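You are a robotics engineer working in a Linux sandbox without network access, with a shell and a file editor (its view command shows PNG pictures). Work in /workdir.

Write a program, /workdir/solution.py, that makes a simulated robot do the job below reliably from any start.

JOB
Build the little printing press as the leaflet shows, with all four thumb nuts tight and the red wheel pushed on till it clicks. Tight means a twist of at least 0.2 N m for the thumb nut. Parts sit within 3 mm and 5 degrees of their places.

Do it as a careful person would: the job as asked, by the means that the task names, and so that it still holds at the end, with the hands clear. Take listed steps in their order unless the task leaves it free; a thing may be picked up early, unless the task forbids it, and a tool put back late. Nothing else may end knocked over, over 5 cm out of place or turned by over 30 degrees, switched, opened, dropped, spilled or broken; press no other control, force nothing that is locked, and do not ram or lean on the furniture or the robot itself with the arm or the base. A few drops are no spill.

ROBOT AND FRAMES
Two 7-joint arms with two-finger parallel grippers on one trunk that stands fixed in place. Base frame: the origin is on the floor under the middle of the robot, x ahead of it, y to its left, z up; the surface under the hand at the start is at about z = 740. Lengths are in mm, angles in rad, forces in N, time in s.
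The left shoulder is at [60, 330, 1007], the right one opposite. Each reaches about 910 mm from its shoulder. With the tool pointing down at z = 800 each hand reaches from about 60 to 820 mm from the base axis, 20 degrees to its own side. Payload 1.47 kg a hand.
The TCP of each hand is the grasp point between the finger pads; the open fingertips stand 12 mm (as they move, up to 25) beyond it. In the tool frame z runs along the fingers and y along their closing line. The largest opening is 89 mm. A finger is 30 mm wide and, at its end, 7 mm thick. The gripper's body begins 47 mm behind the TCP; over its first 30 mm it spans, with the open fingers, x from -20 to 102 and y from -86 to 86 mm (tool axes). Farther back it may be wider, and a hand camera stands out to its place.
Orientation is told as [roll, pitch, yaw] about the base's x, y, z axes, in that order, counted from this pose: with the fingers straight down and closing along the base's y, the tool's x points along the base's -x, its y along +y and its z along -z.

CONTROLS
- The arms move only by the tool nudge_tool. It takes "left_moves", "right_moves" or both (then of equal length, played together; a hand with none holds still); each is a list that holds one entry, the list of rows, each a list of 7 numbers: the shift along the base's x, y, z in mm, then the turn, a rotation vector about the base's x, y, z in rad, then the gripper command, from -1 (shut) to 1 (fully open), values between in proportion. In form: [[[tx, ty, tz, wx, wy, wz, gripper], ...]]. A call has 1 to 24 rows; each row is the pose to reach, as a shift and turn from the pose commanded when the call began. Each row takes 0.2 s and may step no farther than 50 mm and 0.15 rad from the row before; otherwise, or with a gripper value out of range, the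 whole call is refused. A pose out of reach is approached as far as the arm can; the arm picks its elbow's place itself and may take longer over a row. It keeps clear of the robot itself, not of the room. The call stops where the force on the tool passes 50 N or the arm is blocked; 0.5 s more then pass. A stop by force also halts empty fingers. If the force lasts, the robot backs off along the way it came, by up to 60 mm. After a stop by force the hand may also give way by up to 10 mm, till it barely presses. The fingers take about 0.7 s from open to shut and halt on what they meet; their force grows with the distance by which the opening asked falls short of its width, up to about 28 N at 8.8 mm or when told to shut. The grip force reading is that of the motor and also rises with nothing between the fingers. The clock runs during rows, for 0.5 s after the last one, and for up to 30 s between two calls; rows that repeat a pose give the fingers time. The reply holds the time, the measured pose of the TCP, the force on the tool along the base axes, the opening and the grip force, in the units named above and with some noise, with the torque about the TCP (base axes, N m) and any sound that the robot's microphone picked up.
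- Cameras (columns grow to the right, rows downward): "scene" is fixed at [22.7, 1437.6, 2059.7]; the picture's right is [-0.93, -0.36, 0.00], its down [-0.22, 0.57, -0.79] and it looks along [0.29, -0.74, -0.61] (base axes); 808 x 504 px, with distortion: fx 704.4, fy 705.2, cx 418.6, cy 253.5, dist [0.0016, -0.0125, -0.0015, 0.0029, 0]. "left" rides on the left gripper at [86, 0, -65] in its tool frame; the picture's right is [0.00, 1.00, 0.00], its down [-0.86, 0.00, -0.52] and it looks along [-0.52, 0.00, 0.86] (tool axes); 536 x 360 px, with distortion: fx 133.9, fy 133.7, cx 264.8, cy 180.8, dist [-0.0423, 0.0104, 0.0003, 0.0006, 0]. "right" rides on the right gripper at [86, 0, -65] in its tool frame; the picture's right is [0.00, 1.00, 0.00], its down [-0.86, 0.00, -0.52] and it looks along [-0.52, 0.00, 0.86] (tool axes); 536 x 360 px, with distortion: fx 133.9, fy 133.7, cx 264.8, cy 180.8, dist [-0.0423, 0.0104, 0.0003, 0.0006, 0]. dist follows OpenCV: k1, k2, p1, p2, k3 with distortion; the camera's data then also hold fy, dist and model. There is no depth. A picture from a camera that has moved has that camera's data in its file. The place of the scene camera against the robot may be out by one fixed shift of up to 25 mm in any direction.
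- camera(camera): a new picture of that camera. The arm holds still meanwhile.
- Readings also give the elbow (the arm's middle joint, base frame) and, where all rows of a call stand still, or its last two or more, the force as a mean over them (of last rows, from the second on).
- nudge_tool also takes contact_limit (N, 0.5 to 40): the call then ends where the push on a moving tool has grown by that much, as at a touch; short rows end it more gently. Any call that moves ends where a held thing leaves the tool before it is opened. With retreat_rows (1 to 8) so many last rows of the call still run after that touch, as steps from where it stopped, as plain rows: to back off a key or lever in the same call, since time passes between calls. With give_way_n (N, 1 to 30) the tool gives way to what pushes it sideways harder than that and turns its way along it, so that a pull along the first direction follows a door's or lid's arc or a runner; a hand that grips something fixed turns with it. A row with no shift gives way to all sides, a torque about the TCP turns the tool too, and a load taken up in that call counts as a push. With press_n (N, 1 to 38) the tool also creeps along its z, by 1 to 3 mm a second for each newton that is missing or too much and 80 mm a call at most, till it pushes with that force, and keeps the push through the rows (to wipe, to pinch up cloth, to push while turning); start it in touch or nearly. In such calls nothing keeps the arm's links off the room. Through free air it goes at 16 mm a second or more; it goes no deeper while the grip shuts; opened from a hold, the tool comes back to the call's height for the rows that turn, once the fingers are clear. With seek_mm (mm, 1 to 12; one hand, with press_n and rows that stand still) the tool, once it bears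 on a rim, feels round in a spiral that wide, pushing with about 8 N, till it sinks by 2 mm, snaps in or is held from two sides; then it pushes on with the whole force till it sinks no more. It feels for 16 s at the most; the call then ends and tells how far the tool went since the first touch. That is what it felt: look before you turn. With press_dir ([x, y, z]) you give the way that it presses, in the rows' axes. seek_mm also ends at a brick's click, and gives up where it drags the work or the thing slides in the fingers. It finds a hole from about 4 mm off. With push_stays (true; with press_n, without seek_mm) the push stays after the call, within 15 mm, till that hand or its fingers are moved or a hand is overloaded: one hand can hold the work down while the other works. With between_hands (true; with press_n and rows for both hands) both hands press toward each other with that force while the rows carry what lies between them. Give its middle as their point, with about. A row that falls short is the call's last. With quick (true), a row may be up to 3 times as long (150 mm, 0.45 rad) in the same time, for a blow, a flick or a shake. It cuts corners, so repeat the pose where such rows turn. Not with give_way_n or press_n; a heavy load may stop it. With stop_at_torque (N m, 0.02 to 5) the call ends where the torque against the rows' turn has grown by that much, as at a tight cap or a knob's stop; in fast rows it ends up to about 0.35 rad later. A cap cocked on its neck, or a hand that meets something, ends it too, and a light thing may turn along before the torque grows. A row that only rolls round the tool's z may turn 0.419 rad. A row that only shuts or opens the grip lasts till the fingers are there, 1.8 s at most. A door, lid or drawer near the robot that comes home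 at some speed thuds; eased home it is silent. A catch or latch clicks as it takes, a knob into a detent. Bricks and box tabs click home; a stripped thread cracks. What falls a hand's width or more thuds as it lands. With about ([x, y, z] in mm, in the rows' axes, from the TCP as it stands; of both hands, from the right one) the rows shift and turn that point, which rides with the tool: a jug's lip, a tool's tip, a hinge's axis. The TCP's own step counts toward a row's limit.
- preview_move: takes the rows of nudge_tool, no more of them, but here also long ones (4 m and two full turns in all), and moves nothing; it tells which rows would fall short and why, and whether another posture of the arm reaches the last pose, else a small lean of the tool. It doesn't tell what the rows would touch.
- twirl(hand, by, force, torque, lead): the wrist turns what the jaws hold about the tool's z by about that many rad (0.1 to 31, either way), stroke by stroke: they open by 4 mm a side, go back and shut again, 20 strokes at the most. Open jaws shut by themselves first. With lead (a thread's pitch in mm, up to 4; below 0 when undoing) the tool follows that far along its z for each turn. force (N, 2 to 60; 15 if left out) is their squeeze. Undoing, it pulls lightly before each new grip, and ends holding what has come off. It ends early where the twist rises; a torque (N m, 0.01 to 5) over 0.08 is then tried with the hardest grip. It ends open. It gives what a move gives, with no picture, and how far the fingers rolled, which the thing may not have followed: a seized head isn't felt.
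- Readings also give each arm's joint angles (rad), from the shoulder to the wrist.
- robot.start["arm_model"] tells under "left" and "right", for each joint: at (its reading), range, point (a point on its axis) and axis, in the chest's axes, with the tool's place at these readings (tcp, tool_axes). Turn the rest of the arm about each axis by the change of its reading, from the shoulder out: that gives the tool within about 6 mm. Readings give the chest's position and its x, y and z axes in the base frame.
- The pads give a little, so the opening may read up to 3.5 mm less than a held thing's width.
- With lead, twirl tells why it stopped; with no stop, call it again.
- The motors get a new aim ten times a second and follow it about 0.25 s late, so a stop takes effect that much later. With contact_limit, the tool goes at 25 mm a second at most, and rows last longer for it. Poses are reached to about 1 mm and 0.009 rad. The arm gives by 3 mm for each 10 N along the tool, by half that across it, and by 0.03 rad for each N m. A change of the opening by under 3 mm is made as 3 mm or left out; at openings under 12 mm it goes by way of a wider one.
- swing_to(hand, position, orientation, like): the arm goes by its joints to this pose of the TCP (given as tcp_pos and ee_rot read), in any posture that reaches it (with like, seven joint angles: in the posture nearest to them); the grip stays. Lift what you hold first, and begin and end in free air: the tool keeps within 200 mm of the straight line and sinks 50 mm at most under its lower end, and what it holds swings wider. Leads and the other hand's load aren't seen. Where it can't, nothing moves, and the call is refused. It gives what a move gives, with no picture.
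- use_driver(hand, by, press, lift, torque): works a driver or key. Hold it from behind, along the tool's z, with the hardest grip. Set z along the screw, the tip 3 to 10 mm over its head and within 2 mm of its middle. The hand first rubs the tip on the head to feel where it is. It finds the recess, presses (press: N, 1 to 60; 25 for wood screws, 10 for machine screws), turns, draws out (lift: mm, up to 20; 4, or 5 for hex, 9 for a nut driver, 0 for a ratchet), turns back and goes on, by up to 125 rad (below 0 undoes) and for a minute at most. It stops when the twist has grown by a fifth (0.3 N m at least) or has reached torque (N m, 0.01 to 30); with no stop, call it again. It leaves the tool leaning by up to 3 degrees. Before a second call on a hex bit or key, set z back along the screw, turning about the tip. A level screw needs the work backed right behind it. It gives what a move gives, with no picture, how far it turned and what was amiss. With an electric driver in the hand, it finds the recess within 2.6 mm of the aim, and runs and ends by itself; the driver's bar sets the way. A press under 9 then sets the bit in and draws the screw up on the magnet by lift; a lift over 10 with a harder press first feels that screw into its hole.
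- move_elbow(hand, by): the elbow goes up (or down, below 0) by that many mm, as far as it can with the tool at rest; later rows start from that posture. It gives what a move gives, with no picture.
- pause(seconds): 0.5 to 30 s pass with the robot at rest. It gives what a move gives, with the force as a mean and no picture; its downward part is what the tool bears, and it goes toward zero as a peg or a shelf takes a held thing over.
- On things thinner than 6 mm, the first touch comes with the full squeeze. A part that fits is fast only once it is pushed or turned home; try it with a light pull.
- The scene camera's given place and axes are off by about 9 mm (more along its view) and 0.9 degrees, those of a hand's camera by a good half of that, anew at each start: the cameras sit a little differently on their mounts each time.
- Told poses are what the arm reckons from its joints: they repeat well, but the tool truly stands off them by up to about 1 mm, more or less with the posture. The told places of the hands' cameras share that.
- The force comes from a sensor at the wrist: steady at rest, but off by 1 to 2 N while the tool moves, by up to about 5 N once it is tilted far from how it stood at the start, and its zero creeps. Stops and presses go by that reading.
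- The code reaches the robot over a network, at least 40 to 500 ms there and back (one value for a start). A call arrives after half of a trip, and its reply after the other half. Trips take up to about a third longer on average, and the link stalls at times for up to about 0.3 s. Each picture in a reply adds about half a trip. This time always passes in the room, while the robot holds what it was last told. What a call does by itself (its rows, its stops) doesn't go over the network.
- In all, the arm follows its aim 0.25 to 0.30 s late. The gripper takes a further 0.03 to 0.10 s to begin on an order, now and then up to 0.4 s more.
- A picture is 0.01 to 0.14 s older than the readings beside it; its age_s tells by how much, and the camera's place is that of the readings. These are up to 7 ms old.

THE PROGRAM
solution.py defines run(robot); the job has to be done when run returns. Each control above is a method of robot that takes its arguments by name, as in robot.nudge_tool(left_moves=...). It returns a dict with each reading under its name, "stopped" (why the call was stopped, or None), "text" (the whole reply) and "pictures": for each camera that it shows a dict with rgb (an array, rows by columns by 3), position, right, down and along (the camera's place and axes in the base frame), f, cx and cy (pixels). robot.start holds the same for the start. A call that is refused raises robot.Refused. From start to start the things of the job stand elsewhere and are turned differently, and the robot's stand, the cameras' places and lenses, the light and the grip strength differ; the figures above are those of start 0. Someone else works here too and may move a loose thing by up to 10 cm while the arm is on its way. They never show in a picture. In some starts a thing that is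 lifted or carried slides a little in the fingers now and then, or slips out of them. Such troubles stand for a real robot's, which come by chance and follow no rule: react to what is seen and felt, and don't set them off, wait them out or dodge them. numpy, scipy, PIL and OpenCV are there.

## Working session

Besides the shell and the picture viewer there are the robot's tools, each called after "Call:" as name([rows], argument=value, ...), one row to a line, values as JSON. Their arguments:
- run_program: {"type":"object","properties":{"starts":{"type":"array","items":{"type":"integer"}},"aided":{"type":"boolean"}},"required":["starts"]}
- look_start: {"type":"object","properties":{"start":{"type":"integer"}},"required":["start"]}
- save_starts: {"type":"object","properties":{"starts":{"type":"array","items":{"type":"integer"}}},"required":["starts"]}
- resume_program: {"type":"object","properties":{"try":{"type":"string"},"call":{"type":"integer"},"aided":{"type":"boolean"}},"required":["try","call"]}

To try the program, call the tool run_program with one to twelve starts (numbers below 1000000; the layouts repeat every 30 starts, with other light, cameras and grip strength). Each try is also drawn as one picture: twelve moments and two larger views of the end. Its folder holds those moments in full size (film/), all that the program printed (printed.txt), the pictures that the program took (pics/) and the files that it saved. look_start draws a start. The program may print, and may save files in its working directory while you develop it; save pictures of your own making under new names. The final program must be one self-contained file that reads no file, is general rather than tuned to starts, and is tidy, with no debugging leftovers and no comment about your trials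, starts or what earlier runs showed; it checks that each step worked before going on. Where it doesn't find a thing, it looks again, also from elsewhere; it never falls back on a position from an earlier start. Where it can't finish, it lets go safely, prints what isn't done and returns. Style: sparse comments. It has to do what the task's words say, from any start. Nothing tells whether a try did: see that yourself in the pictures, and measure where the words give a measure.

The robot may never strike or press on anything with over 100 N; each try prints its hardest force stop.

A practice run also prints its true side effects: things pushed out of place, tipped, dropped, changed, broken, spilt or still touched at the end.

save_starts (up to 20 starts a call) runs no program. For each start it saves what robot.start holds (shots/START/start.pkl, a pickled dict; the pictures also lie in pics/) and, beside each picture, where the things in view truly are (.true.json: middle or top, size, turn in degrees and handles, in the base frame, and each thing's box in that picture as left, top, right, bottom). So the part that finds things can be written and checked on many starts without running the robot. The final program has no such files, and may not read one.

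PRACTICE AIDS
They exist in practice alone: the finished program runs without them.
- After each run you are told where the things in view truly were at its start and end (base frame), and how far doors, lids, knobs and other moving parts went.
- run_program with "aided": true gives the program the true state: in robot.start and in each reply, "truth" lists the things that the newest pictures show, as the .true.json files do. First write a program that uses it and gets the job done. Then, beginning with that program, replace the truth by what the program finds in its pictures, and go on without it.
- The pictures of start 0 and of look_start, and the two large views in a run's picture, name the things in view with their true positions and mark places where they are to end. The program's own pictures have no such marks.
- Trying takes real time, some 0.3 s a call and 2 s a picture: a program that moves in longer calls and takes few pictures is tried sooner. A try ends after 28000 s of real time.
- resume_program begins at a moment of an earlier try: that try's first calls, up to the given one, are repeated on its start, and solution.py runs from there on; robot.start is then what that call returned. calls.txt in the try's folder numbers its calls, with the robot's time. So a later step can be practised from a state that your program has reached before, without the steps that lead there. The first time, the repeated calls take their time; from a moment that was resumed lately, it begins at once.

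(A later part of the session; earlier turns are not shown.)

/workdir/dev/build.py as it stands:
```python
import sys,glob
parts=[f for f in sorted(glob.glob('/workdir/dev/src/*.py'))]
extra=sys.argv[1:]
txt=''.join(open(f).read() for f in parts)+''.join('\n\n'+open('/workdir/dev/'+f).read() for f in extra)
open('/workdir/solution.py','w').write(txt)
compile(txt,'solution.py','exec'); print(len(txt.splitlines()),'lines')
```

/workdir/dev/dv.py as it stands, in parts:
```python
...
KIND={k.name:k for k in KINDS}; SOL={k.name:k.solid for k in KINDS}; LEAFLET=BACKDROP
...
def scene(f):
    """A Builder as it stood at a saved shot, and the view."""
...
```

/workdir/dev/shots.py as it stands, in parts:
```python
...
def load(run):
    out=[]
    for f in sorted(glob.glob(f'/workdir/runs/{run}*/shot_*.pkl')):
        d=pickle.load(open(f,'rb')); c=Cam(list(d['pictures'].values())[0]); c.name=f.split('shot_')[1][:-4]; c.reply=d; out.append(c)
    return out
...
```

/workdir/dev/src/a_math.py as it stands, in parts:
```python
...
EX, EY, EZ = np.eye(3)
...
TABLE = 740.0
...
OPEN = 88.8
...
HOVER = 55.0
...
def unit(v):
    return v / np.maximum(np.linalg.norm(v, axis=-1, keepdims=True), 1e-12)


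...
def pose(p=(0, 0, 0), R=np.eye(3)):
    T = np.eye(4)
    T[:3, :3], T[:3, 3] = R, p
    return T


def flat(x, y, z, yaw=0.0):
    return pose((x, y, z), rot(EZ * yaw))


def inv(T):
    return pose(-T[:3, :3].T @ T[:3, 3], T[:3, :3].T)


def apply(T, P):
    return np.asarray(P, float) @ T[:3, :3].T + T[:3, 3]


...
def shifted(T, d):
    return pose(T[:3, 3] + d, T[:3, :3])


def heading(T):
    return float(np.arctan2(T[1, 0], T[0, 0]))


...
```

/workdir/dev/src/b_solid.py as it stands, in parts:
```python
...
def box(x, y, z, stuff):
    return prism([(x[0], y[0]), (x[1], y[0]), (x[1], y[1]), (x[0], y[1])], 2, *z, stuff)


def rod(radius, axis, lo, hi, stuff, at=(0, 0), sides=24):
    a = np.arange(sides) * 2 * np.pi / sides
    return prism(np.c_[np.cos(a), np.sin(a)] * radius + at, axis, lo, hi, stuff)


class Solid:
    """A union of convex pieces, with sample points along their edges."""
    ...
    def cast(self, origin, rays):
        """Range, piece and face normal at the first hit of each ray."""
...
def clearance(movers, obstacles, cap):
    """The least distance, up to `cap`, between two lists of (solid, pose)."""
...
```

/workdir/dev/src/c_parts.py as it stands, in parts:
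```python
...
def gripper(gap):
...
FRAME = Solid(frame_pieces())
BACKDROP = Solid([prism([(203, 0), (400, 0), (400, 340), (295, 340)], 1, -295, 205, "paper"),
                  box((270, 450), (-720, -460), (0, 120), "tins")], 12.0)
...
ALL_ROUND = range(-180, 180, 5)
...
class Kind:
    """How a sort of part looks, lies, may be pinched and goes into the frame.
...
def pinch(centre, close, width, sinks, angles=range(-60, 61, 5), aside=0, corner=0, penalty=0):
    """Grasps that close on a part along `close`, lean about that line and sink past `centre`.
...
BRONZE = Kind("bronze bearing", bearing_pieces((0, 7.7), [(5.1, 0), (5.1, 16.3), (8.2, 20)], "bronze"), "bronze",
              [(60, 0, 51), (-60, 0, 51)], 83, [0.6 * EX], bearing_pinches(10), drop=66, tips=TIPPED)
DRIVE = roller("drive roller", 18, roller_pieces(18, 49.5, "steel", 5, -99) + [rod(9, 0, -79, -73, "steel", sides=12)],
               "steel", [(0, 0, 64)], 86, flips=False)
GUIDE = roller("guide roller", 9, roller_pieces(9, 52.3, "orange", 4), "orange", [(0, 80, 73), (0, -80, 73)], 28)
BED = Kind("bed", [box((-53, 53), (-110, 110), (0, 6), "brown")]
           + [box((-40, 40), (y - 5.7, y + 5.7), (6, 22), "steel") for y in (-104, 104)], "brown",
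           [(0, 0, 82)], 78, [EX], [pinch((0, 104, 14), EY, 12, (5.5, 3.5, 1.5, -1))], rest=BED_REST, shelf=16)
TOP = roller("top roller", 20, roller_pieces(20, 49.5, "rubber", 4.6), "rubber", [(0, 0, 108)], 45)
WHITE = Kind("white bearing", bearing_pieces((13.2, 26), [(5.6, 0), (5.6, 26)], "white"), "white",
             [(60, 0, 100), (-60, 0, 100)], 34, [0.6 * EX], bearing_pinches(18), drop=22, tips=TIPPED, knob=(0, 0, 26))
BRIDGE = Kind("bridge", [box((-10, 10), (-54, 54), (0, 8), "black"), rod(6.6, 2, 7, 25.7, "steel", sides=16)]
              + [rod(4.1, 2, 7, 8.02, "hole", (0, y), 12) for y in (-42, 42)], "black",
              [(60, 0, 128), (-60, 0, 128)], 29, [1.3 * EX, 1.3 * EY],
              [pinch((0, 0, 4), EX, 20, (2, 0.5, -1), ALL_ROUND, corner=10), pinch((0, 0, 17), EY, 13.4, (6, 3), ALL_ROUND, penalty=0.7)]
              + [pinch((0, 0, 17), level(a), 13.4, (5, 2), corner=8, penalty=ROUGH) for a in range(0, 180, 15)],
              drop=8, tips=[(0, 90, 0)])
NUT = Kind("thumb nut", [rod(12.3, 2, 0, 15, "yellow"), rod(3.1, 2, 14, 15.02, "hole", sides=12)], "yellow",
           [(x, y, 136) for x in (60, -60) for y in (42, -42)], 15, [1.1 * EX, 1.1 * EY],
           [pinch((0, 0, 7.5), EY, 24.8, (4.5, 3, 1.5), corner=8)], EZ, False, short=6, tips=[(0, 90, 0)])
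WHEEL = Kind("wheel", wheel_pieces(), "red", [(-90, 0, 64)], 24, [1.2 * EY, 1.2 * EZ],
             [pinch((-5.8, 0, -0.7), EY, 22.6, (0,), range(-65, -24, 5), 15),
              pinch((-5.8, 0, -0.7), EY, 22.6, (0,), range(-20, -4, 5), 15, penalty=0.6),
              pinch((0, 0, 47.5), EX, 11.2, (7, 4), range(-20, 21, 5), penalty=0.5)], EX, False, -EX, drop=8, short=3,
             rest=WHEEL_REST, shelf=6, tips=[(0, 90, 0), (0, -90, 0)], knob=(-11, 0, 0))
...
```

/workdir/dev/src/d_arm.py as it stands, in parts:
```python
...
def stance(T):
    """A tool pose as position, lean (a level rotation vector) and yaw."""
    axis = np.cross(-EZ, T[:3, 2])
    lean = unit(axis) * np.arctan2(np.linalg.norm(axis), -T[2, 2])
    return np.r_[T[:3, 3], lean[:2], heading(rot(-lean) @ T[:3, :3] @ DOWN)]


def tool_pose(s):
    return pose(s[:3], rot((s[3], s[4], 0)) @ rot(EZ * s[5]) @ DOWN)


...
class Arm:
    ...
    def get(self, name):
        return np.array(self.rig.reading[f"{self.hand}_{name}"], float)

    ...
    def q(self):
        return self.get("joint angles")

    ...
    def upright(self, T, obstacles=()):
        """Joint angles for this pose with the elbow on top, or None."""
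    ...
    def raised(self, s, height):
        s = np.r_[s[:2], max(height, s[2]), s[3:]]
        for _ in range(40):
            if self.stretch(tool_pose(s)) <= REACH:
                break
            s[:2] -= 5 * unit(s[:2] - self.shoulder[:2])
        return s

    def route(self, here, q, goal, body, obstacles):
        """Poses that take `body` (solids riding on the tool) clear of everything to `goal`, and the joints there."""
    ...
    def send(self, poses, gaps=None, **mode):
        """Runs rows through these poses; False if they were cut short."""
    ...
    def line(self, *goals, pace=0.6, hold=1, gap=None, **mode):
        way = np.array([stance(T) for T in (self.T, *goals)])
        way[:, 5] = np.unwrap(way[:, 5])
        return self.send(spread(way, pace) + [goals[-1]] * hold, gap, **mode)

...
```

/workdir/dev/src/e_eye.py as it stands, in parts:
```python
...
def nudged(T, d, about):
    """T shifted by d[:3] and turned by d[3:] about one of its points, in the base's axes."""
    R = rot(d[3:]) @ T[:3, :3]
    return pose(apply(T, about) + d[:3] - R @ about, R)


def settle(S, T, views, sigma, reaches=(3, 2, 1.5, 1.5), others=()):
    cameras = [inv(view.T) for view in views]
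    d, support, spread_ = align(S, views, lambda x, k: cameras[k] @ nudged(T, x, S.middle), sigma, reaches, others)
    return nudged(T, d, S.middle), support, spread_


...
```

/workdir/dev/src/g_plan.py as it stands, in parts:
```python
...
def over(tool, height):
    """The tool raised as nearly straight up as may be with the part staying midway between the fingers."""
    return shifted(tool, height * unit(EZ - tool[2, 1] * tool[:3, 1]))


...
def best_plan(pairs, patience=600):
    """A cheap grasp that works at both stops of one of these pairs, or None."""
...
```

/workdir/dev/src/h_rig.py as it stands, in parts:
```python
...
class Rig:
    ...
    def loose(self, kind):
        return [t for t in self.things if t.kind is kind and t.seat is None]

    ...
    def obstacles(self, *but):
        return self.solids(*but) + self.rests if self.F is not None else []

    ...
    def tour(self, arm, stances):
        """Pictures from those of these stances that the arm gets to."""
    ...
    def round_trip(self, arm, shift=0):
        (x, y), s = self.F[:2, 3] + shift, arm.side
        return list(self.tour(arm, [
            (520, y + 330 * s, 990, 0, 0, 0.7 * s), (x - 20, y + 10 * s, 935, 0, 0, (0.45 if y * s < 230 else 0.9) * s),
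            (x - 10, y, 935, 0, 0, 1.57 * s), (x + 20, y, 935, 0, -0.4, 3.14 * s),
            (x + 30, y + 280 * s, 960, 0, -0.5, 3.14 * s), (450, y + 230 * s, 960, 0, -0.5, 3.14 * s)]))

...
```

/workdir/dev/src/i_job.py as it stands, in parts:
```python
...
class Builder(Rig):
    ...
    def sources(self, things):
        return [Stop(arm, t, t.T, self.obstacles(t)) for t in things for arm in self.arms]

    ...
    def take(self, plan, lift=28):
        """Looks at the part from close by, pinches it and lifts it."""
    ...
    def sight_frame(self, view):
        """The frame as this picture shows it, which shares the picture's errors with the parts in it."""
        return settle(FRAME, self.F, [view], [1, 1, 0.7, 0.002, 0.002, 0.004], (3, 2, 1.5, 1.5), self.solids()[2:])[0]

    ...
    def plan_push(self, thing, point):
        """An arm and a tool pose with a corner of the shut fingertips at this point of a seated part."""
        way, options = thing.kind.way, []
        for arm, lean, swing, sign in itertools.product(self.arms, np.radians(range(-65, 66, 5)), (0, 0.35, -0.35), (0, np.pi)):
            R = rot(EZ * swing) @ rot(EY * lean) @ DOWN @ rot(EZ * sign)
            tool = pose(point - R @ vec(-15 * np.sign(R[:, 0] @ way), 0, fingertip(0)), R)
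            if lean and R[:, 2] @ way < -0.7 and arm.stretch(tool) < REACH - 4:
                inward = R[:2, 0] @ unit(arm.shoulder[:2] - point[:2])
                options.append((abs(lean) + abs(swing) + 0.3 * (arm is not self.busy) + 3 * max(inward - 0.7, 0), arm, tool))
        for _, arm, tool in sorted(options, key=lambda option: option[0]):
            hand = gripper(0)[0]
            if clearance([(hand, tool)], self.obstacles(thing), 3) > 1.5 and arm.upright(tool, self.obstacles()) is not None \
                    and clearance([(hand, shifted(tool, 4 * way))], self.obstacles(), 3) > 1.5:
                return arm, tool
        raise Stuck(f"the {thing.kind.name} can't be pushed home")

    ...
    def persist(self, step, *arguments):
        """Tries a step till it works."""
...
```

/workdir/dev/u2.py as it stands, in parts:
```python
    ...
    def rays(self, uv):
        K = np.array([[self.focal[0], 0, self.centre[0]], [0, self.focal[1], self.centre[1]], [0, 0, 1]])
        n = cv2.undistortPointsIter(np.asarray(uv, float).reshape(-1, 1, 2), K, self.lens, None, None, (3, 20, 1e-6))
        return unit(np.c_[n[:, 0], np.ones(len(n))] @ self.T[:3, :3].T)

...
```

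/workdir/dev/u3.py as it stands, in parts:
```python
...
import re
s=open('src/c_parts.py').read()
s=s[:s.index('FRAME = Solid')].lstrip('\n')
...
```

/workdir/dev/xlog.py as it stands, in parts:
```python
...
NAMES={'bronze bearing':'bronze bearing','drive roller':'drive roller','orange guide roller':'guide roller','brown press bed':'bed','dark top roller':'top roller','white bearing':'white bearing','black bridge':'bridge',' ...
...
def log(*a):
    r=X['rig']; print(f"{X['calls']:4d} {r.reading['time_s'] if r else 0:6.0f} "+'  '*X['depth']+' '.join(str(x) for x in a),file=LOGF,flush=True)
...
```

```bash
cd /workdir; sed -n '/^  5[0-9] /,/^  8[0-9] /p' runs/019_start9/log.txt | cut -c1-150 | head -32; echo; awk '$1>=319 && $1<=345' runs/019_start2/log.txt | cut -c1-150
```

```text
  51    108     load 0.5 [ 0.1 -0.4  0.2  0.   0.1 -0. ] truth-est [-0.8  1.  -0.1]
  51    108     frame [-0.1 -0.7 -0.1]
  54    115     creep [ 0.   0.  -0.2] [-0.3  0.4 -0.2] 
  57    118   frame [-0.4 -0.7  0.1]
  57    118   gauge [0. 0. 0.] 0.0 [1. 0.] truth-est [-0.6 -0.6  0. ]
  57    118 mount bronze bearing 1
  57    118   take <right bronze bearing@[ 619. -382.  750.] w18.7 gap43 d2 [ -0.  -0. 151.]->[  0.  -0. -90.]>
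  59    123     examine -1.05 [-0.3  0.5  0.3  0.   0.  -0. ]
  59    123     forget bronze bearing@[ 619. -382.  750.]
  59    123     !! Trouble the bronze bearing is not where it was
  59    123 mount bronze bearing 1
  59    123   take <right bronze bearing@[ 565. -343.  750.] w18.7 gap43 d2 [ -0.   0. -28.]->[  0.  -0. -90.]>
  62    130     examine 0.05 [-1.2  2.  -0.   0.  -0.   0.6]
  64    134     creep [-0.3 -0.1 -0. ] [ 0.2  0.3 -0.2] 
  66    137     held gap 18.8 truth-est [-10.6   5.5  28. ]
  66    137   set_in <right bronze bearing@[ 564. -341.  750.] w18.7 gap43 d2 [  0.  -0. -27.]->[  0.  -0. -90.]> 1
  68    142     load 0.73 [11.3  0.6  0.8 -0.   2.1  0. ] truth-est [-0.3  0.5  0.4]
  68    142     frame [0.1 0.1 0.2]
  71    147     creep [ 0.1 -0.8 69.2] [-0.1  0.4 -0.2] STOP
  73    149     creep [-0.   0.4 70.5] [ 0.3 -0.3  0.6] STOP
  75    152     creep [ 0.4 -0.2 69.4] [-0.7 -0.5 -0.2] STOP
  77    154     creep [-1.  -0.2 70.2] [ 0.4 -0.3  0.4] STOP
  79    158     creep [ 1.  -1.1 50.2] [ 1.5 -1.7 -1.7] STOP
  81    160     creep [-0.5  0.3 49.4] [-3.  -2.2  4. ] STOP

 319    668     creep [-0.3  0.1 -0. ] [ 0.1 -0.3 -0.1] 
 321    671     held gap 19.9 truth-est [ 0.1 -1.5 28. ]
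 321    671   set_in <right bridge@[ 503. -560.  753.] w20 gap44 d0 [ -0.  -0. 137.]->[ -0.   0. -90.]> 0
 323    681     !! Trouble the bridge slipped
 323    681 set_down right
 325    686   load 0.56 [ 0.4  0.3  4.2 -0.1  0.1  0.3] truth-est [ 0.8 -1.4 -0.1]
 327    690   creep [ 0.4 -0.3  5.6] [0.2 0.1 0.2] STOP
 329    693 mount bridge 0
 329    693   take <right bridge@[ 520. -470.  753.] w20 gap44 d0 [  0.   0. -90.]->[ -0.   0. -90.]>
 331    695     examine 0.42 [-0.8  0.3 -0.1  0.   0.   0.1]
 333    700     creep [-0.1 -0.3  0.4] [ 0.  -0.2  0.1] 
 335    702     held gap 19.9 truth-est [ 1.4 -1.6 28.2]
 335    702   set_in <right bridge@[ 520. -469.  753.] w20 gap44 d0 [  0.   0. -90.]->[ -0.   0. -90.]> 0
 337    708     load 0.48 [-0.6  0.  -0.3  0.   0.   0.2] truth-est [ 0.6 -0.5  0.3]
 337    708     frame [0.1 0.2 0.3]
 340    714     creep [-0.2 -0.   2. ] [0.3 0.3 1.3] STOP
 343    717   frame [0.1 0.1 0.1]
 343    717   gauge [-0.4  0.5  0.4] 0.66 [   2.3 1391. ] truth-est [1.3 0.5 0.3]
 343    717 mount bridge 1
 343    717   take <right bridge@[ 427. -290.  753.] w20 gap44 d0 [   0.   -0. -179.]->[ -0.   0. -90.]>
 345    722     examine 0.42 [-0.2  0.   0.2 -0.   0.1 -0.1]
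```

```bash
cd /workdir/dev; export OMP_NUM_THREADS=1 OPENBLAS_NUM_THREADS=1; cp -r src src_old3
python - <<'E'
import re
p='src/c_parts.py'; s=open(p).read()
a=s.index('NUT = Kind('); b=s.index('WHEEL = Kind(')
s=s[:a]+'''NUT = Kind("thumb nut", [rod(12.3, 2, 5, 15, "yellow"), rod(7.5, 2, 0, 6, "yellow"), rod(3.1, 2, -0.02, 15.02, "hole", sides=12)],
           "yellow", [(x, y, 136) for x in (60, -60) for y in (42, -42)], 15, [1.1 * EX, 1.1 * EY],
           [pinch((0, 0, 10), EY, 24.8, (7, 5, 3, 1), ALL_ROUND, corner=8)], EZ, False, short=6, tips=[(0, 90, 0), (180, 0, 0)])
'''+s[b:]
s=s.replace('(-5.8, 0, -0.7)','(-4.4, 0, -0.7)')
open(p,'w').write(s)
p='src/i_job.py'; s=open(p).read()
s=s.replace("clearance([(hand, shifted(tool, 4 * way))], self.obstacles(), 3) > 1.5","clearance([(hand, shifted(tool, (4 + thing.kind.short) * way))], self.obstacles(), 3) > 1.5")
open(p,'w').write(s)
E
cat > x_drop.py <<'E'
def build(self):
    self.persist(self.survey)
    rng=np.random.default_rng(int(abs(self.F[1,3])*1000)%9973)
    todo=[t for k in (NUT,BRONZE,WHITE,BRIDGE,WHEEL,TOP,GUIDE,DRIVE,BED) for t in self.loose(k)]
    for t in todo:
        try:
            src=self.sources([t]); plan=best_plan([(s,s) for s in src])
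            if not plan: continue
            arm=plan.arm; p0=t.middle
            self.take(plan)
            h=rng.uniform(0,130); tilt=rng.normal(size=3)*[0.06,0.06,0.2]
            arm.line(tool_pose(arm.raised(stance(nudged(arm.T,np.r_[rng.normal(size=2)*6,h,tilt],np.zeros(3))),0)),hold=0)
            arm.load=None; arm.send([arm.T]*3,min(OPEN,plan.width+12)); self.things.remove(t)
            X['tag']='drop'; x,y,_=p0; s=arm.side; log('drop',t.kind.name,p0.round(),'h',round(h+28))
            for view in self.tour(arm, [(x, y, 920, 0, 0, 1.57 * s), (x - 70, y + 60 * s, 920, 0, 0, 0.7 * s),(x - 20, y - 70 * s, 920, 0, -0.2, 2.6 * s)]): pass
            c=[u for u in self.reading['truth'] if NAMES.get(u['name'])==t.kind.name]
            known=[o.middle for o in self.things if o.kind is t.kind]
            c=[u for u in c if all(np.linalg.norm(u['centre']-m)>8 for m in known)]
            if c:
                u=min(c,key=lambda u:np.linalg.norm(u['centre']-p0)); log('lies',(u['centre']-p0).round(),u['size'],u['tilt'],u['foot_top_z'])
                r=np.array(u['size'])/2; self.rests.append((Solid([box((-r[0],r[0]),(-r[1],r[1]),(-r[2],r[2]),'wood')],8.0),flat(*u['centre'],np.radians(u['yaw']))))
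            else: log('lies unseen')
        except Trouble as e:
            log('!!',e)
            for arm in self.arms:
                if arm.load: 
                    if arm.load in self.things: self.things.remove(arm.load)
                    arm.load=None
    X['tag']='end'
    for arm in sorted(self.arms,key=lambda a:a is not self.busy): self.round_trip(arm)
Builder.build=build
E
python build.py xlog.py x_drop.py
```

```text
1686 lines
```

Call:
run_program(starts=[33,46,53,57], aided=true)

```text
start 33: the program crashed; ended at 267 s after 128 calls; force stops 1, the hardest at 50 N; side effects: none; picture: runs/020_start33/film.png
truly, at the start (base frame, mm): bronze bearing middle [542.0, -218.0, 750.0], turned -16.0 degrees; white bearing middle [533.0, -322.0, 753.0], turned 101.0 degrees; black bridge middle [459.0, -202.0, 753.0], turned 136.0 degrees; bronze bearing middle [400.0, -35.0, 750.0], turned 135.0 degrees; white bearing middle [345.0, -299.0, 753.0], turned 137.0 degrees; black bridge middle [537.0, -475.0, 753.0], turned -96.0 degrees; drive roller middle [653.0, 111.0, 766.0], turned -96.0 degrees; dark top roller middle [675.0, 185.0, 768.0], turned -96.0 degrees; orange guide roller middle [682.0, 251.0, 757.0], turned -96.0 degrees; orange guide roller middle [687.0, 301.0, 757.0], turned -96.0 degrees; brown press bed middle [692.0, -329.0, 765.0], turned -168.0 degrees; thumb nut middle [484.0, 28.0, 747.0], turned 85.0 degrees; thumb nut middle [449.0, -114.0, 747.0], turned 141.0 degrees; thumb nut middle [475.0, 109.0, 747.0], turned 60.0 degrees; red hand wheel middle [813.0, 112.0, 798.0], turned -72.0 degrees
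truly, at the end (base frame, mm): 
Traceback (most recent call last):
  File "solution.py", line 1651, in run
    try: _run(robot)
         ~~~~^^^^^^^
  File "solution.py", line 1557, in run
    builder.persist(builder.park)
    ~~~~~~~~~~~~~~~^^^^^^^^^^^^^^
  File "solution.py", line 1621, in persist
    if self.F is not None and not any(arm.load for arm in self.arms): save_state(self)
                                                                      ~~~~~~~~~~^^^^^^
  File "solution.py", line 1618, in save_state
    pickle.dump(dict(F=self.F,mounts=[a.mount for a in self.arms],asked=[a.asked for a in self.arms],busy=self.busy and self.busy.hand,things=[(t.kind.name,t.T,t.seat) for t in self.things],rests=[([k.name for k in KINDS if k.rest is S][0],T) for S,T in self.rests],open=[(k.name,s) for k,s in self.open],model=self.robot.start['arm_model'] if 'arm_model' in self.robot.start else None),open(f"state_{X['calls']:04d}.pkl",'wb'))
                                                                                                                                                                                                      ~~~~~~~~~~~~~~~~~~~~~~~~~~~~~~~~~~~~~~^^^
IndexError: list index out of range

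start 46: the program crashed; ended at 549 s after 293 calls; force stops 0; side effects: none; picture: runs/020_start46/film.png
truly, at the start (base frame, mm): bronze bearing middle [623.0, -98.0, 750.0], turned 58.0 degrees; white bearing middle [483.0, -164.0, 753.0], turned -9.0 degrees; black bridge middle [480.0, -31.0, 753.0], turned -164.0 degrees; bronze bearing middle [489.0, -224.0, 750.0], turned 157.0 degrees; white bearing middle [595.0, -191.0, 753.0], turned -112.0 degrees; black bridge middle [560.0, -378.0, 753.0], turned 68.0 degrees; drive roller middle [654.0, 287.0, 766.0], turned -73.0 degrees; dark top roller middle [646.0, 363.0, 768.0], turned -73.0 degrees; orange guide roller middle [626.0, 427.0, 757.0], turned -73.0 degrees; orange guide roller middle [612.0, 475.0, 757.0], turned -73.0 degrees; brown press bed middle [736.0, -225.0, 763.0], turned -77.0 degrees; thumb nut middle [508.0, 106.0, 747.0], turned -112.0 degrees; thumb nut middle [791.0, 120.0, 747.0], turned 158.0 degrees; thumb nut middle [760.0, 504.0, 747.0], turned 115.0 degrees; thumb nut middle [511.0, 413.0, 747.0], turned 61.0 degrees; red hand wheel middle [794.0, 252.0, 798.0], turned -110.0 degrees
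truly, at the end (base frame, mm): 
Traceback (most recent call last):
  File "solution.py", line 1651, in run
    try: _run(robot)
         ~~~~^^^^^^^
  File "solution.py", line 1557, in run
    builder.persist(builder.park)
    ~~~~~~~~~~~~~~~^^^^^^^^^^^^^^
  File "solution.py", line 1621, in persist
    if self.F is not None and not any(arm.load for arm in self.arms): save_state(self)
                                                                      ~~~~~~~~~~^^^^^^
  File "solution.py", line 1618, in save_state
    pickle.dump(dict(F=self.F,mounts=[a.mount for a in self.arms],asked=[a.asked for a in self.arms],busy=self.busy and self.busy.hand,things=[(t.kind.name,t.T,t.seat) for t in self.things],rests=[([k.name for k in KINDS if k.rest is S][0],T) for S,T in self.rests],open=[(k.name,s) for k,s in self.open],model=self.robot.start['arm_model'] if 'arm_model' in self.robot.start else None),open(f"state_{X['calls']:04d}.pkl",'wb'))
                                                                                                                                                                                                      ~~~~~~~~~~~~~~~~~~~~~~~~~~~~~~~~~~~~~~^^^
IndexError: list index out of range

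start 53: the program crashed; ended at 509 s after 245 calls; force stops 0; side effects: none; picture: runs/020_start53/film.png
truly, at the start (base frame, mm): bronze bearing middle [499.0, -341.0, 750.0], turned -32.0 degrees; white bearing middle [520.0, -205.0, 753.0], turned 120.0 degrees; black bridge middle [434.0, -80.0, 753.0], turned -161.0 degrees; bronze bearing middle [646.0, -507.0, 750.0], turned -102.0 degrees; white bearing middle [471.0, -233.0, 753.0], turned 94.0 degrees; black bridge middle [459.0, -503.0, 753.0], turned 22.0 degrees; drive roller middle [597.0, 197.0, 766.0], turned -113.0 degrees; dark top roller middle [639.0, 260.0, 768.0], turned -113.0 degrees; orange guide roller middle [666.0, 322.0, 757.0], turned -113.0 degrees; orange guide roller middle [685.0, 368.0, 757.0], turned -113.0 degrees; brown press bed middle [736.0, -316.0, 767.0], turned -75.0 degrees; thumb nut middle [788.0, 243.0, 747.0], turned -169.0 degrees; thumb nut middle [520.0, 287.0, 747.0], turned 47.0 degrees; thumb nut middle [383.0, 113.0, 747.0], turned -78.0 degrees; thumb nut middle [507.0, 21.0, 747.0], turned -23.0 degrees; red hand wheel middle [817.0, 78.0, 798.0], turned -105.0 degrees
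truly, at the end (base frame, mm): bronze bearing middle [506.0, -345.0, 750.0], turned -46.0 degrees; white bearing middle [517.0, -239.0, 751.0], turned 144.0 degrees; black bridge middle [445.0, -95.0, 753.0], turned -154.0 degrees; bronze bearing middle [646.0, -507.0, 750.0], turned -102.0 degrees; white bearing middle [485.0, -243.0, 749.0], turned -154.0 degrees; black bridge middle [442.0, -480.0, 750.0], turned 27.0 degrees; drive roller middle [601.0, 209.0, 773.0], turned -137.0 degrees; dark top roller middle [640.0, 258.0, 768.0], turned -113.0 degrees; orange guide roller middle [666.0, 322.0, 757.0], turned -113.0 degrees; orange guide roller middle [686.0, 368.0, 757.0], turned -113.0 degrees; brown press bed middle [774.0, -306.0, 766.0], turned -81.0 degrees; thumb nut middle [784.0, 379.0, 747.0], turned -156.0 degrees; thumb nut middle [576.0, 318.0, 747.0], turned 41.0 degrees; thumb nut middle [391.0, 113.0, 747.0], turned -52.0 degrees; thumb nut middle [505.0, 14.0, 747.0], turned 7.0 degrees; red hand wheel middle [837.0, 89.0, 765.0], turned -112.0 degrees
Traceback (most recent call last):
  File "solution.py", line 1651, in run
    try: _run(robot)
         ~~~~^^^^^^^
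  File "solution.py", line 1557, in run
    builder.persist(builder.park)
    ~~~~~~~~~~~~~~~^^^^^^^^^^^^^^
  File "solution.py", line 1621, in persist
    if self.F is not None and not any(arm.load for arm in self.arms): save_state(self)
                                                                      ~~~~~~~~~~^^^^^^
  File "solution.py", line 1618, in save_state
    pickle.dump(dict(F=self.F,mounts=[a.mount for a in self.arms],asked=[a.asked for a in self.arms],busy=self.busy and self.busy.hand,things=[(t.kind.name,t.T,t.seat) for t in self.things],rests=[([k.name for k in KINDS if k.rest is S][0],T) for S,T in self.rests],open=[(k.name,s) for k,s in self.open],model=self.robot.start['arm_model'] if 'arm_model' in self.robot.start else None),open(f"state_{X['calls']:04d}.pkl",'wb'))
                                                                                                                                                                                                      ~~~~~~~~~~~~~~~~~~~~~~~~~~~~~~~~~~~~~~^^^
IndexError: list index out of range

start 57: the program crashed; ended at 512 s after 262 calls; force stops 0; side effects: none; picture: runs/020_start57/film.png
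truly, at the start (base frame, mm): bronze bearing middle [535.0, -93.0, 750.0], turned 49.0 degrees; white bearing middle [461.0, -436.0, 753.0], turned 123.0 degrees; black bridge middle [459.0, -14.0, 753.0], turned -150.0 degrees; bronze bearing middle [622.0, -288.0, 750.0], turned 117.0 degrees; white bearing middle [725.0, -286.0, 753.0], turned 133.0 degrees; black bridge middle [444.0, -277.0, 753.0], turned 11.0 degrees; drive roller middle [616.0, 149.0, 766.0], turned -116.0 degrees; dark top roller middle [662.0, 210.0, 768.0], turned -116.0 degrees; orange guide roller middle [691.0, 270.0, 757.0], turned -116.0 degrees; orange guide roller middle [713.0, 315.0, 757.0], turned -116.0 degrees; brown press bed middle [730.0, -449.0, 767.0], turned -46.0 degrees; thumb nut middle [469.0, -114.0, 747.0], turned -43.0 degrees; thumb nut middle [412.0, -133.0, 747.0], turned -112.0 degrees; thumb nut middle [554.0, 53.0, 747.0], turned 0.0 degrees; thumb nut middle [541.0, 257.0, 747.0], turned 105.0 degrees; red hand wheel middle [765.0, 11.0, 798.0], turned -79.0 degrees
truly, at the end (base frame, mm): 
Traceback (most recent call last):
  File "solution.py", line 1651, in run
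    try: _run(robot)
         ~~~~^^^^^^^
  File "solution.py", line 1557, in run
    builder.persist(builder.park)
    ~~~~~~~~~~~~~~~^^^^^^^^^^^^^^
  File "solution.py", line 1621, in persist
    if self.F is not None and not any(arm.load for arm in self.arms): save_state(self)
                                                                      ~~~~~~~~~~^^^^^^
  File "solution.py", line 1618, in save_state
    pickle.dump(dict(F=self.F,mounts=[a.mount for a in self.arms],asked=[a.asked for a in self.arms],busy=self.busy and self.busy.hand,things=[(t.kind.name,t.T,t.seat) for t in self.things],rests=[([k.name for k in KINDS if k.rest is S][0],T) for S,T in self.rests],open=[(k.name,s) for k,s in self.open],model=self.robot.start['arm_model'] if 'arm_model' in self.robot.start else None),open(f"state_{X['calls']:04d}.pkl",'wb'))
                                                                                                                                                                                                      ~~~~~~~~~~~~~~~~~~~~~~~~~~~~~~~~~~~~~~^^^
IndexError: list index out of range
```

```bash
cd /workdir; for r in runs/020_*; do echo $r; grep -E " drop | lies|!!|\.\. .*stop= s| F " $r/log.txt | cut -c12-200 | sed 's/; the commanded.*//' | awk '/^ *drop/{printf "%s ",$0; next}{print}' | tr -s ' '; done
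```

```text
runs/020_start33
 F [649.27 -99.23 739.96] -0.0 16 things []
 drop thumb nut [476. 107. 747.] h 34 lies [-5. 15. 5.] [25.0, 25.0, 15.0] 90 [735.0, 768.0]
 drop thumb nut [485. 27. 747.] h 30 lies unseen
 .. nudge_tool stop= stopped in row 6 (right hand): the force on the tool passed its limit at 50 N (the readings are from after the stop)
 !! Trouble the arm was stopped on its way
 !! the arm was stopped on its way
 drop thumb nut [ 449. -114. 748.] h 61 lies unseen
 drop bronze bearing [401. -36. 750.] h 75 lies unseen
 drop bronze bearing [ 542. -219. 750.] h 157 lies unseen
 drop white bearing [ 345. -298. 753.] h 61 lies unseen
 !! Trouble there is no free way
 !! there is no free way
 !! Trouble there is no free way
 !! there is no free way
 !! Trouble there is no free way
 !! there is no free way
 !! Trouble there is no free way
 !! there is no free way
 !! Trouble there is no free way
 !! there is no free way
 !! Trouble there is no free way
 !! there is no free way
 !! Trouble there is no free way
 !! there is no free way
 !! Trouble there is no free way
 !! there is no free way
 !! Trouble there is no free way
 !! there is no free way
runs/020_start46
 F [650.42 100.77 739.99] 0.01 16 things []
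 drop thumb nut [511. 414. 747.] h 70 lies [-23. -27. -0.] [25.0, 25.0, 15.0] 180 [740.0, 755.0]
 drop thumb nut [760. 505. 747.] h 125 lies [-13. 36. -0.] [25.0, 25.0, 15.0] 180 [740.0, 755.0]
 drop thumb nut [791. 120. 748.] h 113 lies [ 1. 10. 2.] [25.0, 25.0, 15.0] 44 [733.0, 767.0]
 drop thumb nut [508. 107. 747.] h 69 lies unseen
 drop bronze bearing [ 489. -223. 750.] h 31 lies unseen
 drop bronze bearing [623. -97. 750.] h 99 lies unseen
 drop white bearing [ 482. -164. 753.] h 44 lies unseen
 drop white bearing [ 595. -190. 753.] h 66 lies unseen
 drop bridge [ 560. -378. 753.] h 81 lies unseen
 drop bridge [479. -31. 753.] h 124 lies unseen
 !! Trouble the wheel was missed
 !! the wheel was missed
 drop top roller [646. 363. 768.] h 110 lies unseen
 drop guide roller [612. 476. 757.] h 126 lies unseen
 drop guide roller [626. 427. 757.] h 150 lies unseen
 drop drive roller [654. 287. 766.] h 152 lies unseen
 drop bed [ 736. -223. 763.] h 101 lies unseen
runs/020_start53
 F [649.08 -49.54 739.96] -0.04 16 things []
 !! Trouble the thumb nut was missed
 !! the thumb nut was missed
 drop thumb nut [787. 242. 747.] h 132 lies [ -3. 137. -0.] [25.0, 25.0, 15.0] 0 [740.0, 755.0]
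 drop thumb nut [382. 113. 748.] h 42 lies [ 9. -0. -1.] [25.0, 25.0, 15.0] 0 [740.0, 755.0]
 !! Trouble the thumb nut slipped
 !! the thumb nut slipped
 .. nudge_tool stop= stopped in row 1 (left hand): the held thing left the tool
 !! Trouble the arm was stopped on its way
 !! the arm was stopped on its way
 drop bronze bearing [ 497. -340. 750.] h 31 lies [ 9. -5. -0.] [30.0, 19.0, 20.0] 0 [740.0, 760.0]
 drop white bearing [ 470. -233. 753.] h 46 lies [ 16. -10. -4.] [30.0, 19.0, 26.0] 90 [740.0, 759.0]
 drop white bearing [ 520. -206. 753.] h 52 lies [ -3. -33. -2.] [30.0, 19.0, 26.0] 86 [740.0, 762.0]
 drop bridge [433. -80. 753.] h 87 lies [ 12. -15. -0.] [108.0, 20.0, 26.0] 0 [740.0, 766.0]
 drop bridge [ 458. -502. 753.] h 85 lies [-16. 22. -3.] [108.0, 20.0, 26.0] 90 [740.0, 760.0]
 drop wheel [816. 78. 797.] h 94 lies [ 21. 11. -32.] [105.0, 104.0, 22.0] 23 [728.0, 802.0]
 drop top roller [639. 260. 768.] h 35 lies [ 2. -2. 0.] [40.0, 40.0, 142.0] 90 [740.0, 796.0]
 drop guide roller [685. 367. 757.] h 65 lies [1. 1. 0.] [18.0, 18.0, 142.0] 90 [745.0, 769.0]
 drop drive roller [596. 197. 766.] h 78 lies [ 5. 12. 7.] [36.0, 36.0, 170.0] 89 [747.0, 799.0]
 drop bed [ 735. -316. 767.] h 157 lies [39. 10. -1.] [220.0, 106.0, 22.0] 10 [740.0, 791.0]
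runs/020_start57
 F [650.43 -99.36 739.93] -0.01 16 things []
 drop thumb nut [ 413. -132. 748.] h 86 lies [-43. -20. -1.] [25.0, 25.0, 15.0] 180 [740.0, 755.0]
 drop thumb nut [554. 54. 747.] h 152 lies [-114. 6. -0.] [25.0, 25.0, 15.0] 180 [740.0, 755.0]
 drop thumb nut [542. 258. 748.] h 86 lies [-67. -32. -1.] [25.0, 25.0, 15.0] 0 [740.0, 755.0]
 drop thumb nut [ 469. -113. 747.] h 82 lies unseen
 drop bronze bearing [535. -92. 750.] h 145 lies unseen
 drop bronze bearing [ 622. -288. 750.] h 147 lies unseen
 drop white bearing [ 461. -436. 753.] h 74 lies unseen
 drop white bearing [ 726. -286. 753.] h 55 lies unseen
 .. nudge_tool stop= stopped in row 4 (right hand): the held thing left the tool
 !! Trouble the bridge slipped
 !! the bridge slipped
 !! Trouble the bridge is not where it was
 !! the bridge is not where it was
 !! Trouble the wheel was missed
 !! the wheel was missed
 drop top roller [663. 210. 767.] h 141 lies unseen
 drop guide roller [714. 316. 757.] h 133 lies unseen
 drop guide roller [692. 270. 757.] h 54 lies unseen
 drop drive roller [617. 150. 766.] h 32 lies unseen
 drop bed [ 730. -449. 767.] h 129 lies unseen
```

View /workdir/runs/020_start33/film.png

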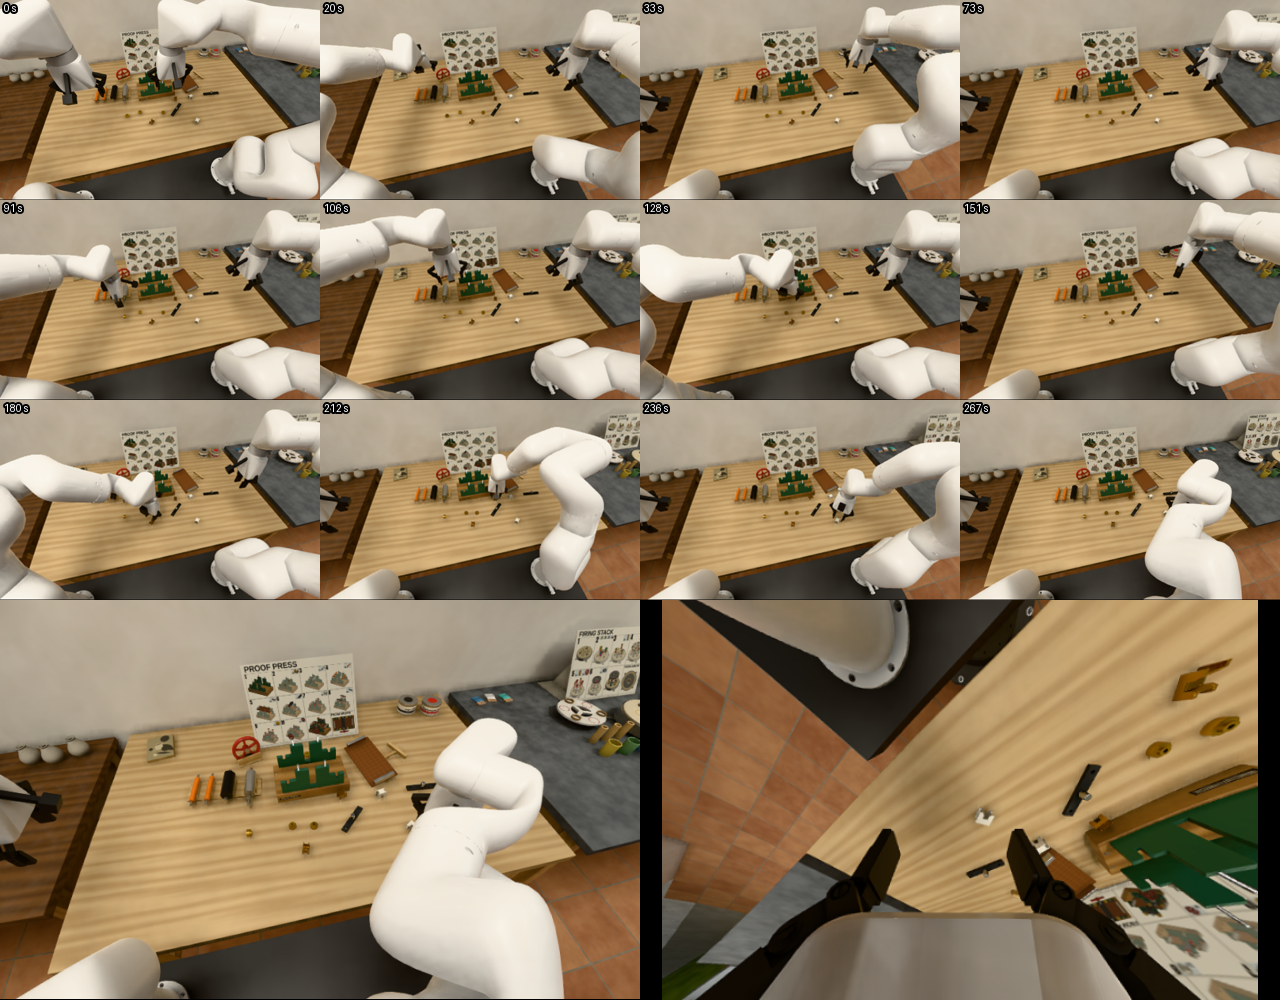

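```bash
cd /workdir; sed -n 1,32p runs/020_start33/log.txt | cut -c1-260; for r in 46 57; do grep -B4 "Trouble the wheel was missed" runs/020_start$r/log.txt | cut -c1-200; done;  grep -B4 "Trouble the thumb nut was missed" runs/020_start53/log.txt | cut -c1-200
```

```text
   0      0 survey
   1      2   swing left
   2      5   swing right
  16     30   swing left
  27     46   F [649.27 -99.23 739.96] -0.0 16 things []
  27     46 take <left thumb nut@[476. 107. 747.] w24.8 gap49 d49 [-0. -0.  0.]->[-0. -0.  0.]>
  30     77   examine 0.26 [-0.8  0.8  0.4  0.  -0.   0.4]
  32     81   creep [0.7 0.1 0.4] [ 0.   0.3 -0.1] 
  34     84   held gap 24.1 truth-est [-0.8  1.5 28.4]
  36     87 drop thumb nut [476. 107. 747.] h 34
  42     98 lies [-5. 15.  5.] [25.0, 25.0, 15.0] 90 [735.0, 768.0]
  42     98 take <left thumb nut@[485.  27. 747.] w24.8 gap49 d49 [ 0. -0.  7.]->[ 0. -0.  7.]>
  44    106   swing left
  46    109   examine 0.24 [-1.2 -0.7  0.7 -0.   0.  -0.9]
  48    113   creep [-0.   0.4 -0.2] [0.1 0.2 0.2] 
  50    115   held gap 24.4 truth-est [ 0.9  2.2 28.4]
  52    118 drop thumb nut [485.  27. 747.] h 30
  58    128 lies unseen
  58    128 take <right thumb nut@[ 786. -109.  748.] w24.8 gap35 d35 [30. -5. 80.]->[30. -5. 80.]>
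  60    135   swing left
  63    142   .. nudge_tool stop= stopped in row 6 (right hand): the force on the tool passed its limit at 50 N (the readings are from after the stop); the commanded pose is now the measured one heard= None  [('right', array([ 747., -163.,  849.]), array([ 0.,
  63    142   !! Trouble the arm was stopped on its way
  63    142 !! the arm was stopped on its way
  63    142 take <left thumb nut@[ 449. -114.  748.] w24.8 gap49 d49 [ 0. -0. -3.]->[ 0. -0. -3.]>
  67    157   examine 0.28 [ 0.2 -2.  -0.1 -0.  -0.  -0.3]
  69    161   creep [ 0.1 -0.  -0.2] [-0.4 -0.4  0.2] 
  71    164   held gap 24.4 
  73    167 drop thumb nut [ 449. -114.  748.] h 61
  79    178 lies unseen
  79    178 take <left bronze bearing@[401. -36. 750.] w18.7 gap43 d43 [  0.   0. 136.]->[  0.   0. 136.]>
  81    180   examine 0.38 [-0.6 -0.   0.5 -0.  -0.   0. ]
  83    185   creep [0.4 0.1 0.2] [0.3 0.2 0.7] 
 184    348 take <left wheel@[793. 253. 798.] w22.6 gap47 d47 [ -9. -23. -21.]->[ -9. -23. -21.]>
 187    356   examine 0.08 [ 2.5 -0.9  0.3 -0.1 -0.2  0.3]
 189    362   creep [-2.2  2.1 -2.7] [ 0.2  0.9 -1.7] 
 191    364   forget wheel@[796. 252. 798.]
 191    364   !! Trouble the wheel was missed
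 159    320 take <left wheel@[765.  11. 797.] w22.6 gap47 d47 [-10. -12.  12.]->[-10. -12.  12.]>
 162    328   examine 0.17 [ 1.3 -0.4 -0.   0.  -0.1  1. ]
 164    332   creep [ 6.2  5.4 45.7] [  3.2  -4.1 -16.8] STOP
 166    334   forget wheel@[767.  11. 797.]
 166    334   !! Trouble the wheel was missed
  27     54 take <left thumb nut@[520. 287. 748.] w24.8 gap49 d49 [-0. -0. 24.]->[-0. -0. 24.]>
  30     75   examine 0.37 [-0.4  0.1 -0.1  0.   0.   0.4]
  32     80   creep [ 0.7 -0.2  0.1] [-0.1  0.2  0.3] 
  35     85   forget thumb nut@[519. 287. 748.]
  35     85   !! Trouble the thumb nut was missed
```

```bash
cd /workdir/dev; export OMP_NUM_THREADS=1 OPENBLAS_NUM_THREADS=1; grep "force on the tool" ../runs/020_start33/log.txt | cut -c200-330; sed -n 58,64p ../runs/020_start33/calls.txt | cut -c1-200; cat > t_a.py <<'E'
from dv import *
B,a,v=scene('020_start33/shot_0058')
r=B.arms[1]; t=min(B.things,key=lambda t:np.linalg.norm(t.middle-(786,-109,748)))
plan=best_plan([(s,s) for s in B.sources([t])]); tool=t.T@plan.turn@plan.hold; goal=over(tool,HOVER)
print(plan.arm.hand,stance(r.T),stance(goal),r.q)
body=[(gripper(89)[0],np.eye(4))]
ro=r.route(r.T,r.q,goal,body,B.obstacles())
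print(r.upright(goal),ro and ro[1])
for T in ro[0]: print(stance(T),round(clearance([(gripper(89)[0],T)],B.obstacles(),40),1),round(clearance([(gripper(35)[0],T)],B.obstacles(),40),1))
E
python t_a.py
```

```text
d= None  [('right', array([ 747., -163.,  849.]), array([ 0., -1., -1.]))]
58 128.5 s camera
59 131.5 s nudge_tool
60 134.9 s swing_to
61 135.7 s nudge_tool
62 140.7 s nudge_tool
63 142.4 s nudge_tool
64 151.2 s nudge_tool
right [ 360.   -469.5  1029.3     0.     -0.01   -1.57] [ 783.62 -120.52  825.86    0.52   -0.09    1.4 ] [ 0.11 -0.57 -0.43  2.33 -0.23  1.34 -1.78]
[0.15 1.12 0.   0.82 0.56 1.09 1.66] [ 0.24  1.13 -0.21  0.81  0.77  1.14  1.6 ]
[ 367.84 -463.04 1025.53    0.01   -0.01   -1.63] 40 40
[ 383.53 -450.11 1018.      0.03   -0.01   -1.76] 40 40
[ 399.22 -437.19 1010.46    0.05   -0.01   -1.88] 40 40
[ 414.91 -424.26 1002.93    0.07   -0.02   -2.  ] 40 40
[ 430.6  -411.34  995.39    0.09   -0.02   -2.12] 40 40
[ 446.29 -398.41  987.86    0.11   -0.02   -2.25] 40 40
[ 461.98 -385.49  980.32    0.13   -0.03   -2.37] 40 40
[ 477.67 -372.56  972.79    0.14   -0.03   -2.49] 40 40
[ 493.36 -359.64  965.26    0.16   -0.03   -2.61] 40 40
[ 509.05 -346.71  957.72    0.18   -0.04   -2.74] 40 40
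[ 524.74 -333.79  950.19    0.2    -0.04   -2.86] 40 40
[ 540.43 -320.86  942.65    0.22   -0.04   -2.98] 40 40
[ 556.12 -307.93  935.12    0.24   -0.04   -3.11] 40 40
[ 571.81 -295.01  927.58    0.26   -0.05    3.05] 40 40
[ 587.5  -282.08  920.05    0.28   -0.05    2.93] 40 40
[ 603.19 -269.16  912.51    0.3    -0.05    2.81] 40 40
[ 618.88 -256.23  904.98    0.32   -0.06    2.69] 40 40
[ 634.57 -243.31  897.44    0.33   -0.06    2.56] 40 40
[ 650.26 -230.38  889.91    0.35   -0.06    2.44] 29.7 33.9
[ 665.95 -217.46  882.37    0.37   -0.07    2.32] 20.6 29.7
[ 681.64 -204.53  874.84    0.39   -0.07    2.19] 12.2 17.7
[ 697.33 -191.61  867.3     0.41   -0.07    2.07] 11.1 4.8
[ 713.02 -178.68  859.77    0.43   -0.08    1.95] 18.0 0.4
[ 728.71 -165.76  852.23    0.45   -0.08    1.83] 9.9 -5.7
[ 744.4  -152.83  844.7     0.47   -0.08    1.7 ] -0.5 -8.1
[ 760.09 -139.91  837.17    0.49   -0.09    1.58] -10.5 -9.1
[ 775.78 -126.98  829.63    0.51   -0.09    1.46] -15.5 -3.8
[ 783.62 -120.52  825.86    0.52   -0.09    1.4 ] -16.4 2.3
```

```bash
cd /workdir/dev; export OMP_NUM_THREADS=1 OPENBLAS_NUM_THREADS=1; cat > t_lab2.py <<'E'
from dv import *
import os
def rays_of(v):
    H,W=v.rgb.shape[:2]; uv=np.stack(np.meshgrid(np.arange(W),np.arange(H)),-1).reshape(-1,1,2).astype(np.float64)
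    K=np.array([[v.focal[0],0,v.centre[0]],[0,v.focal[1],v.centre[1]],[0,0,1]])
    p=cv2.undistortPointsIter(uv,K,v.lens,None,None,(cv2.TERM_CRITERIA_COUNT,30,0))[:,0]
    return unit(np.c_[p,np.ones(len(p))])@v.T[:3,:3].T
def labels(v,scene,unknown,F):
    H,W=v.rgb.shape[:2]; rays=rays_of(v); eye=v.T[:3,3]
    best=(TABLE-eye[2])/np.minimum(rays[:,2],-1e-3); P=eye+rays*best[:,None]
    lab=np.where((P[:,0]>300)&(P[:,0]<F[0,3]+195)&(np.abs(P[:,1]-F[1,3])<600)&(np.abs(P[:,1]+100)<600)&(best<520),'table','').astype('U16')
    for k,(S,T) in enumerate(scene+[(gripper(round(v.gap))[0],v.tool)]+unknown):
        near=np.nonzero((np.linalg.norm(np.cross(rays,apply(T,S.middle)-eye),axis=1)<S.radius))[0]
        for ch in np.array_split(near,max(1,len(near)//8000)):
            if not len(ch): continue
            t,p,_=S.cast(apply(inv(T),eye),rays[ch]@T[:3,:3]); m=t<best[ch]; best[ch[m]]=t[m]
            lab[ch[m]]=S.stuff[p[m]] if k<=len(scene) else ''
    lab[best>520]=''
    names,L=np.unique(lab,return_inverse=True)
    return [str(n) for n in names],L.reshape(H,W).astype(np.uint8)
def known_scene(f):
    B,a,v=scene(f); d=v.d
    if not d.get('truth'): return None
    if v.d['F'] is None: return None
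    if 'survey' in f:
        nxt=[g for g in sorted(glob.glob('/workdir/runs/'+f.split('/')[0]+'/shot_*')) if 'survey' not in g]
        own=[g for g in nxt if f'_{a.hand}_' in g]
        if not own: return None
        B,_,_=scene(nxt[0].split('runs/')[1]); a.mount=pickle.load(open(own[0],'rb'))['mount']
    F=B.sight_frame(v); S=[(FRAME,F),(BACKDROP,F)]; U=[]; items=[]
    for t in d['truth']:
        if t['name'] not in NAMES: continue
        k=KIND[NAMES[t['name']]]; c=np.array(t['centre']); mine=[x for x in B.things if x.kind is k]
        Ts=[a.T@x.hold if x is a.load else x.T for x in mine]
        Ts=[T for T in Ts if np.linalg.norm(apply(T,k.solid.middle)-c)<5 and abs(np.degrees(np.arccos(np.clip(T[2,2],-1,1)))-t['tilt'])<8 or k.rest and k is not BED and np.linalg.norm(apply(T,k.solid.middle)-c)<5]
        if Ts:
            T=shifted(Ts[0],c-apply(Ts[0],k.solid.middle)); items.append((k,T))
        else:
            r=k.solid.radius; U.append((Solid([box((-r,r),(-r,r),(-r,r),'')],50),pose(c)))
        if k.rest and c[2]<800 and Ts: U.append((k.rest,flat(c[0],c[1],740,heading(Ts[0]))))
    for j,(k,T) in enumerate(items):
        o=S[:2]+[(q.solid,M) for q,M in items if M is not T]
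        items[j]=k,settle(k.solid,T,[v],[0.8,0.8,0.4,0.005,0.005,0.03],(2,1.5),o)[0]
    return v,F,items,U
if __name__=='__main__':
  for run in sys.argv[1:]:
    out={}; fs=sorted(glob.glob(f'/workdir/runs/{run}/shot_*.pkl'))
    for f in fs[::1+len(fs)//90]:
        f=f.split('runs/')[1]; r=known_scene(f)
        if r is None: continue
        v,F,items,U=r
        out[f]=(v.arm.mount,F,[(k.name,T) for k,T in items],labels(v,[(FRAME,F),(BACKDROP,F)]+[(k.solid,T) for k,T in items],U,F))
    os.makedirs('labs',exist_ok=True); pickle.dump(out,open(f'labs/{run}.pkl','wb')); print(run,len(out),flush=True)
E
(time python t_lab2.py 018_start0 019_start2 019_start9 020_start33 020_start46 > o0.txt 2>&1 &
python t_lab2.py 019_start12 019_start22 020_start53 020_start57 > o1.txt 2>&1; wait); cat o0.txt o1.txt
```

```text
018_start0 73
019_start2 58
019_start9 57
020_start33 16
020_start46 24
019_start12 76
019_start22 69
020_start53 72
020_start57 24
real	3m36.465s
user	3m11.172s
sys	0m1.637s
```

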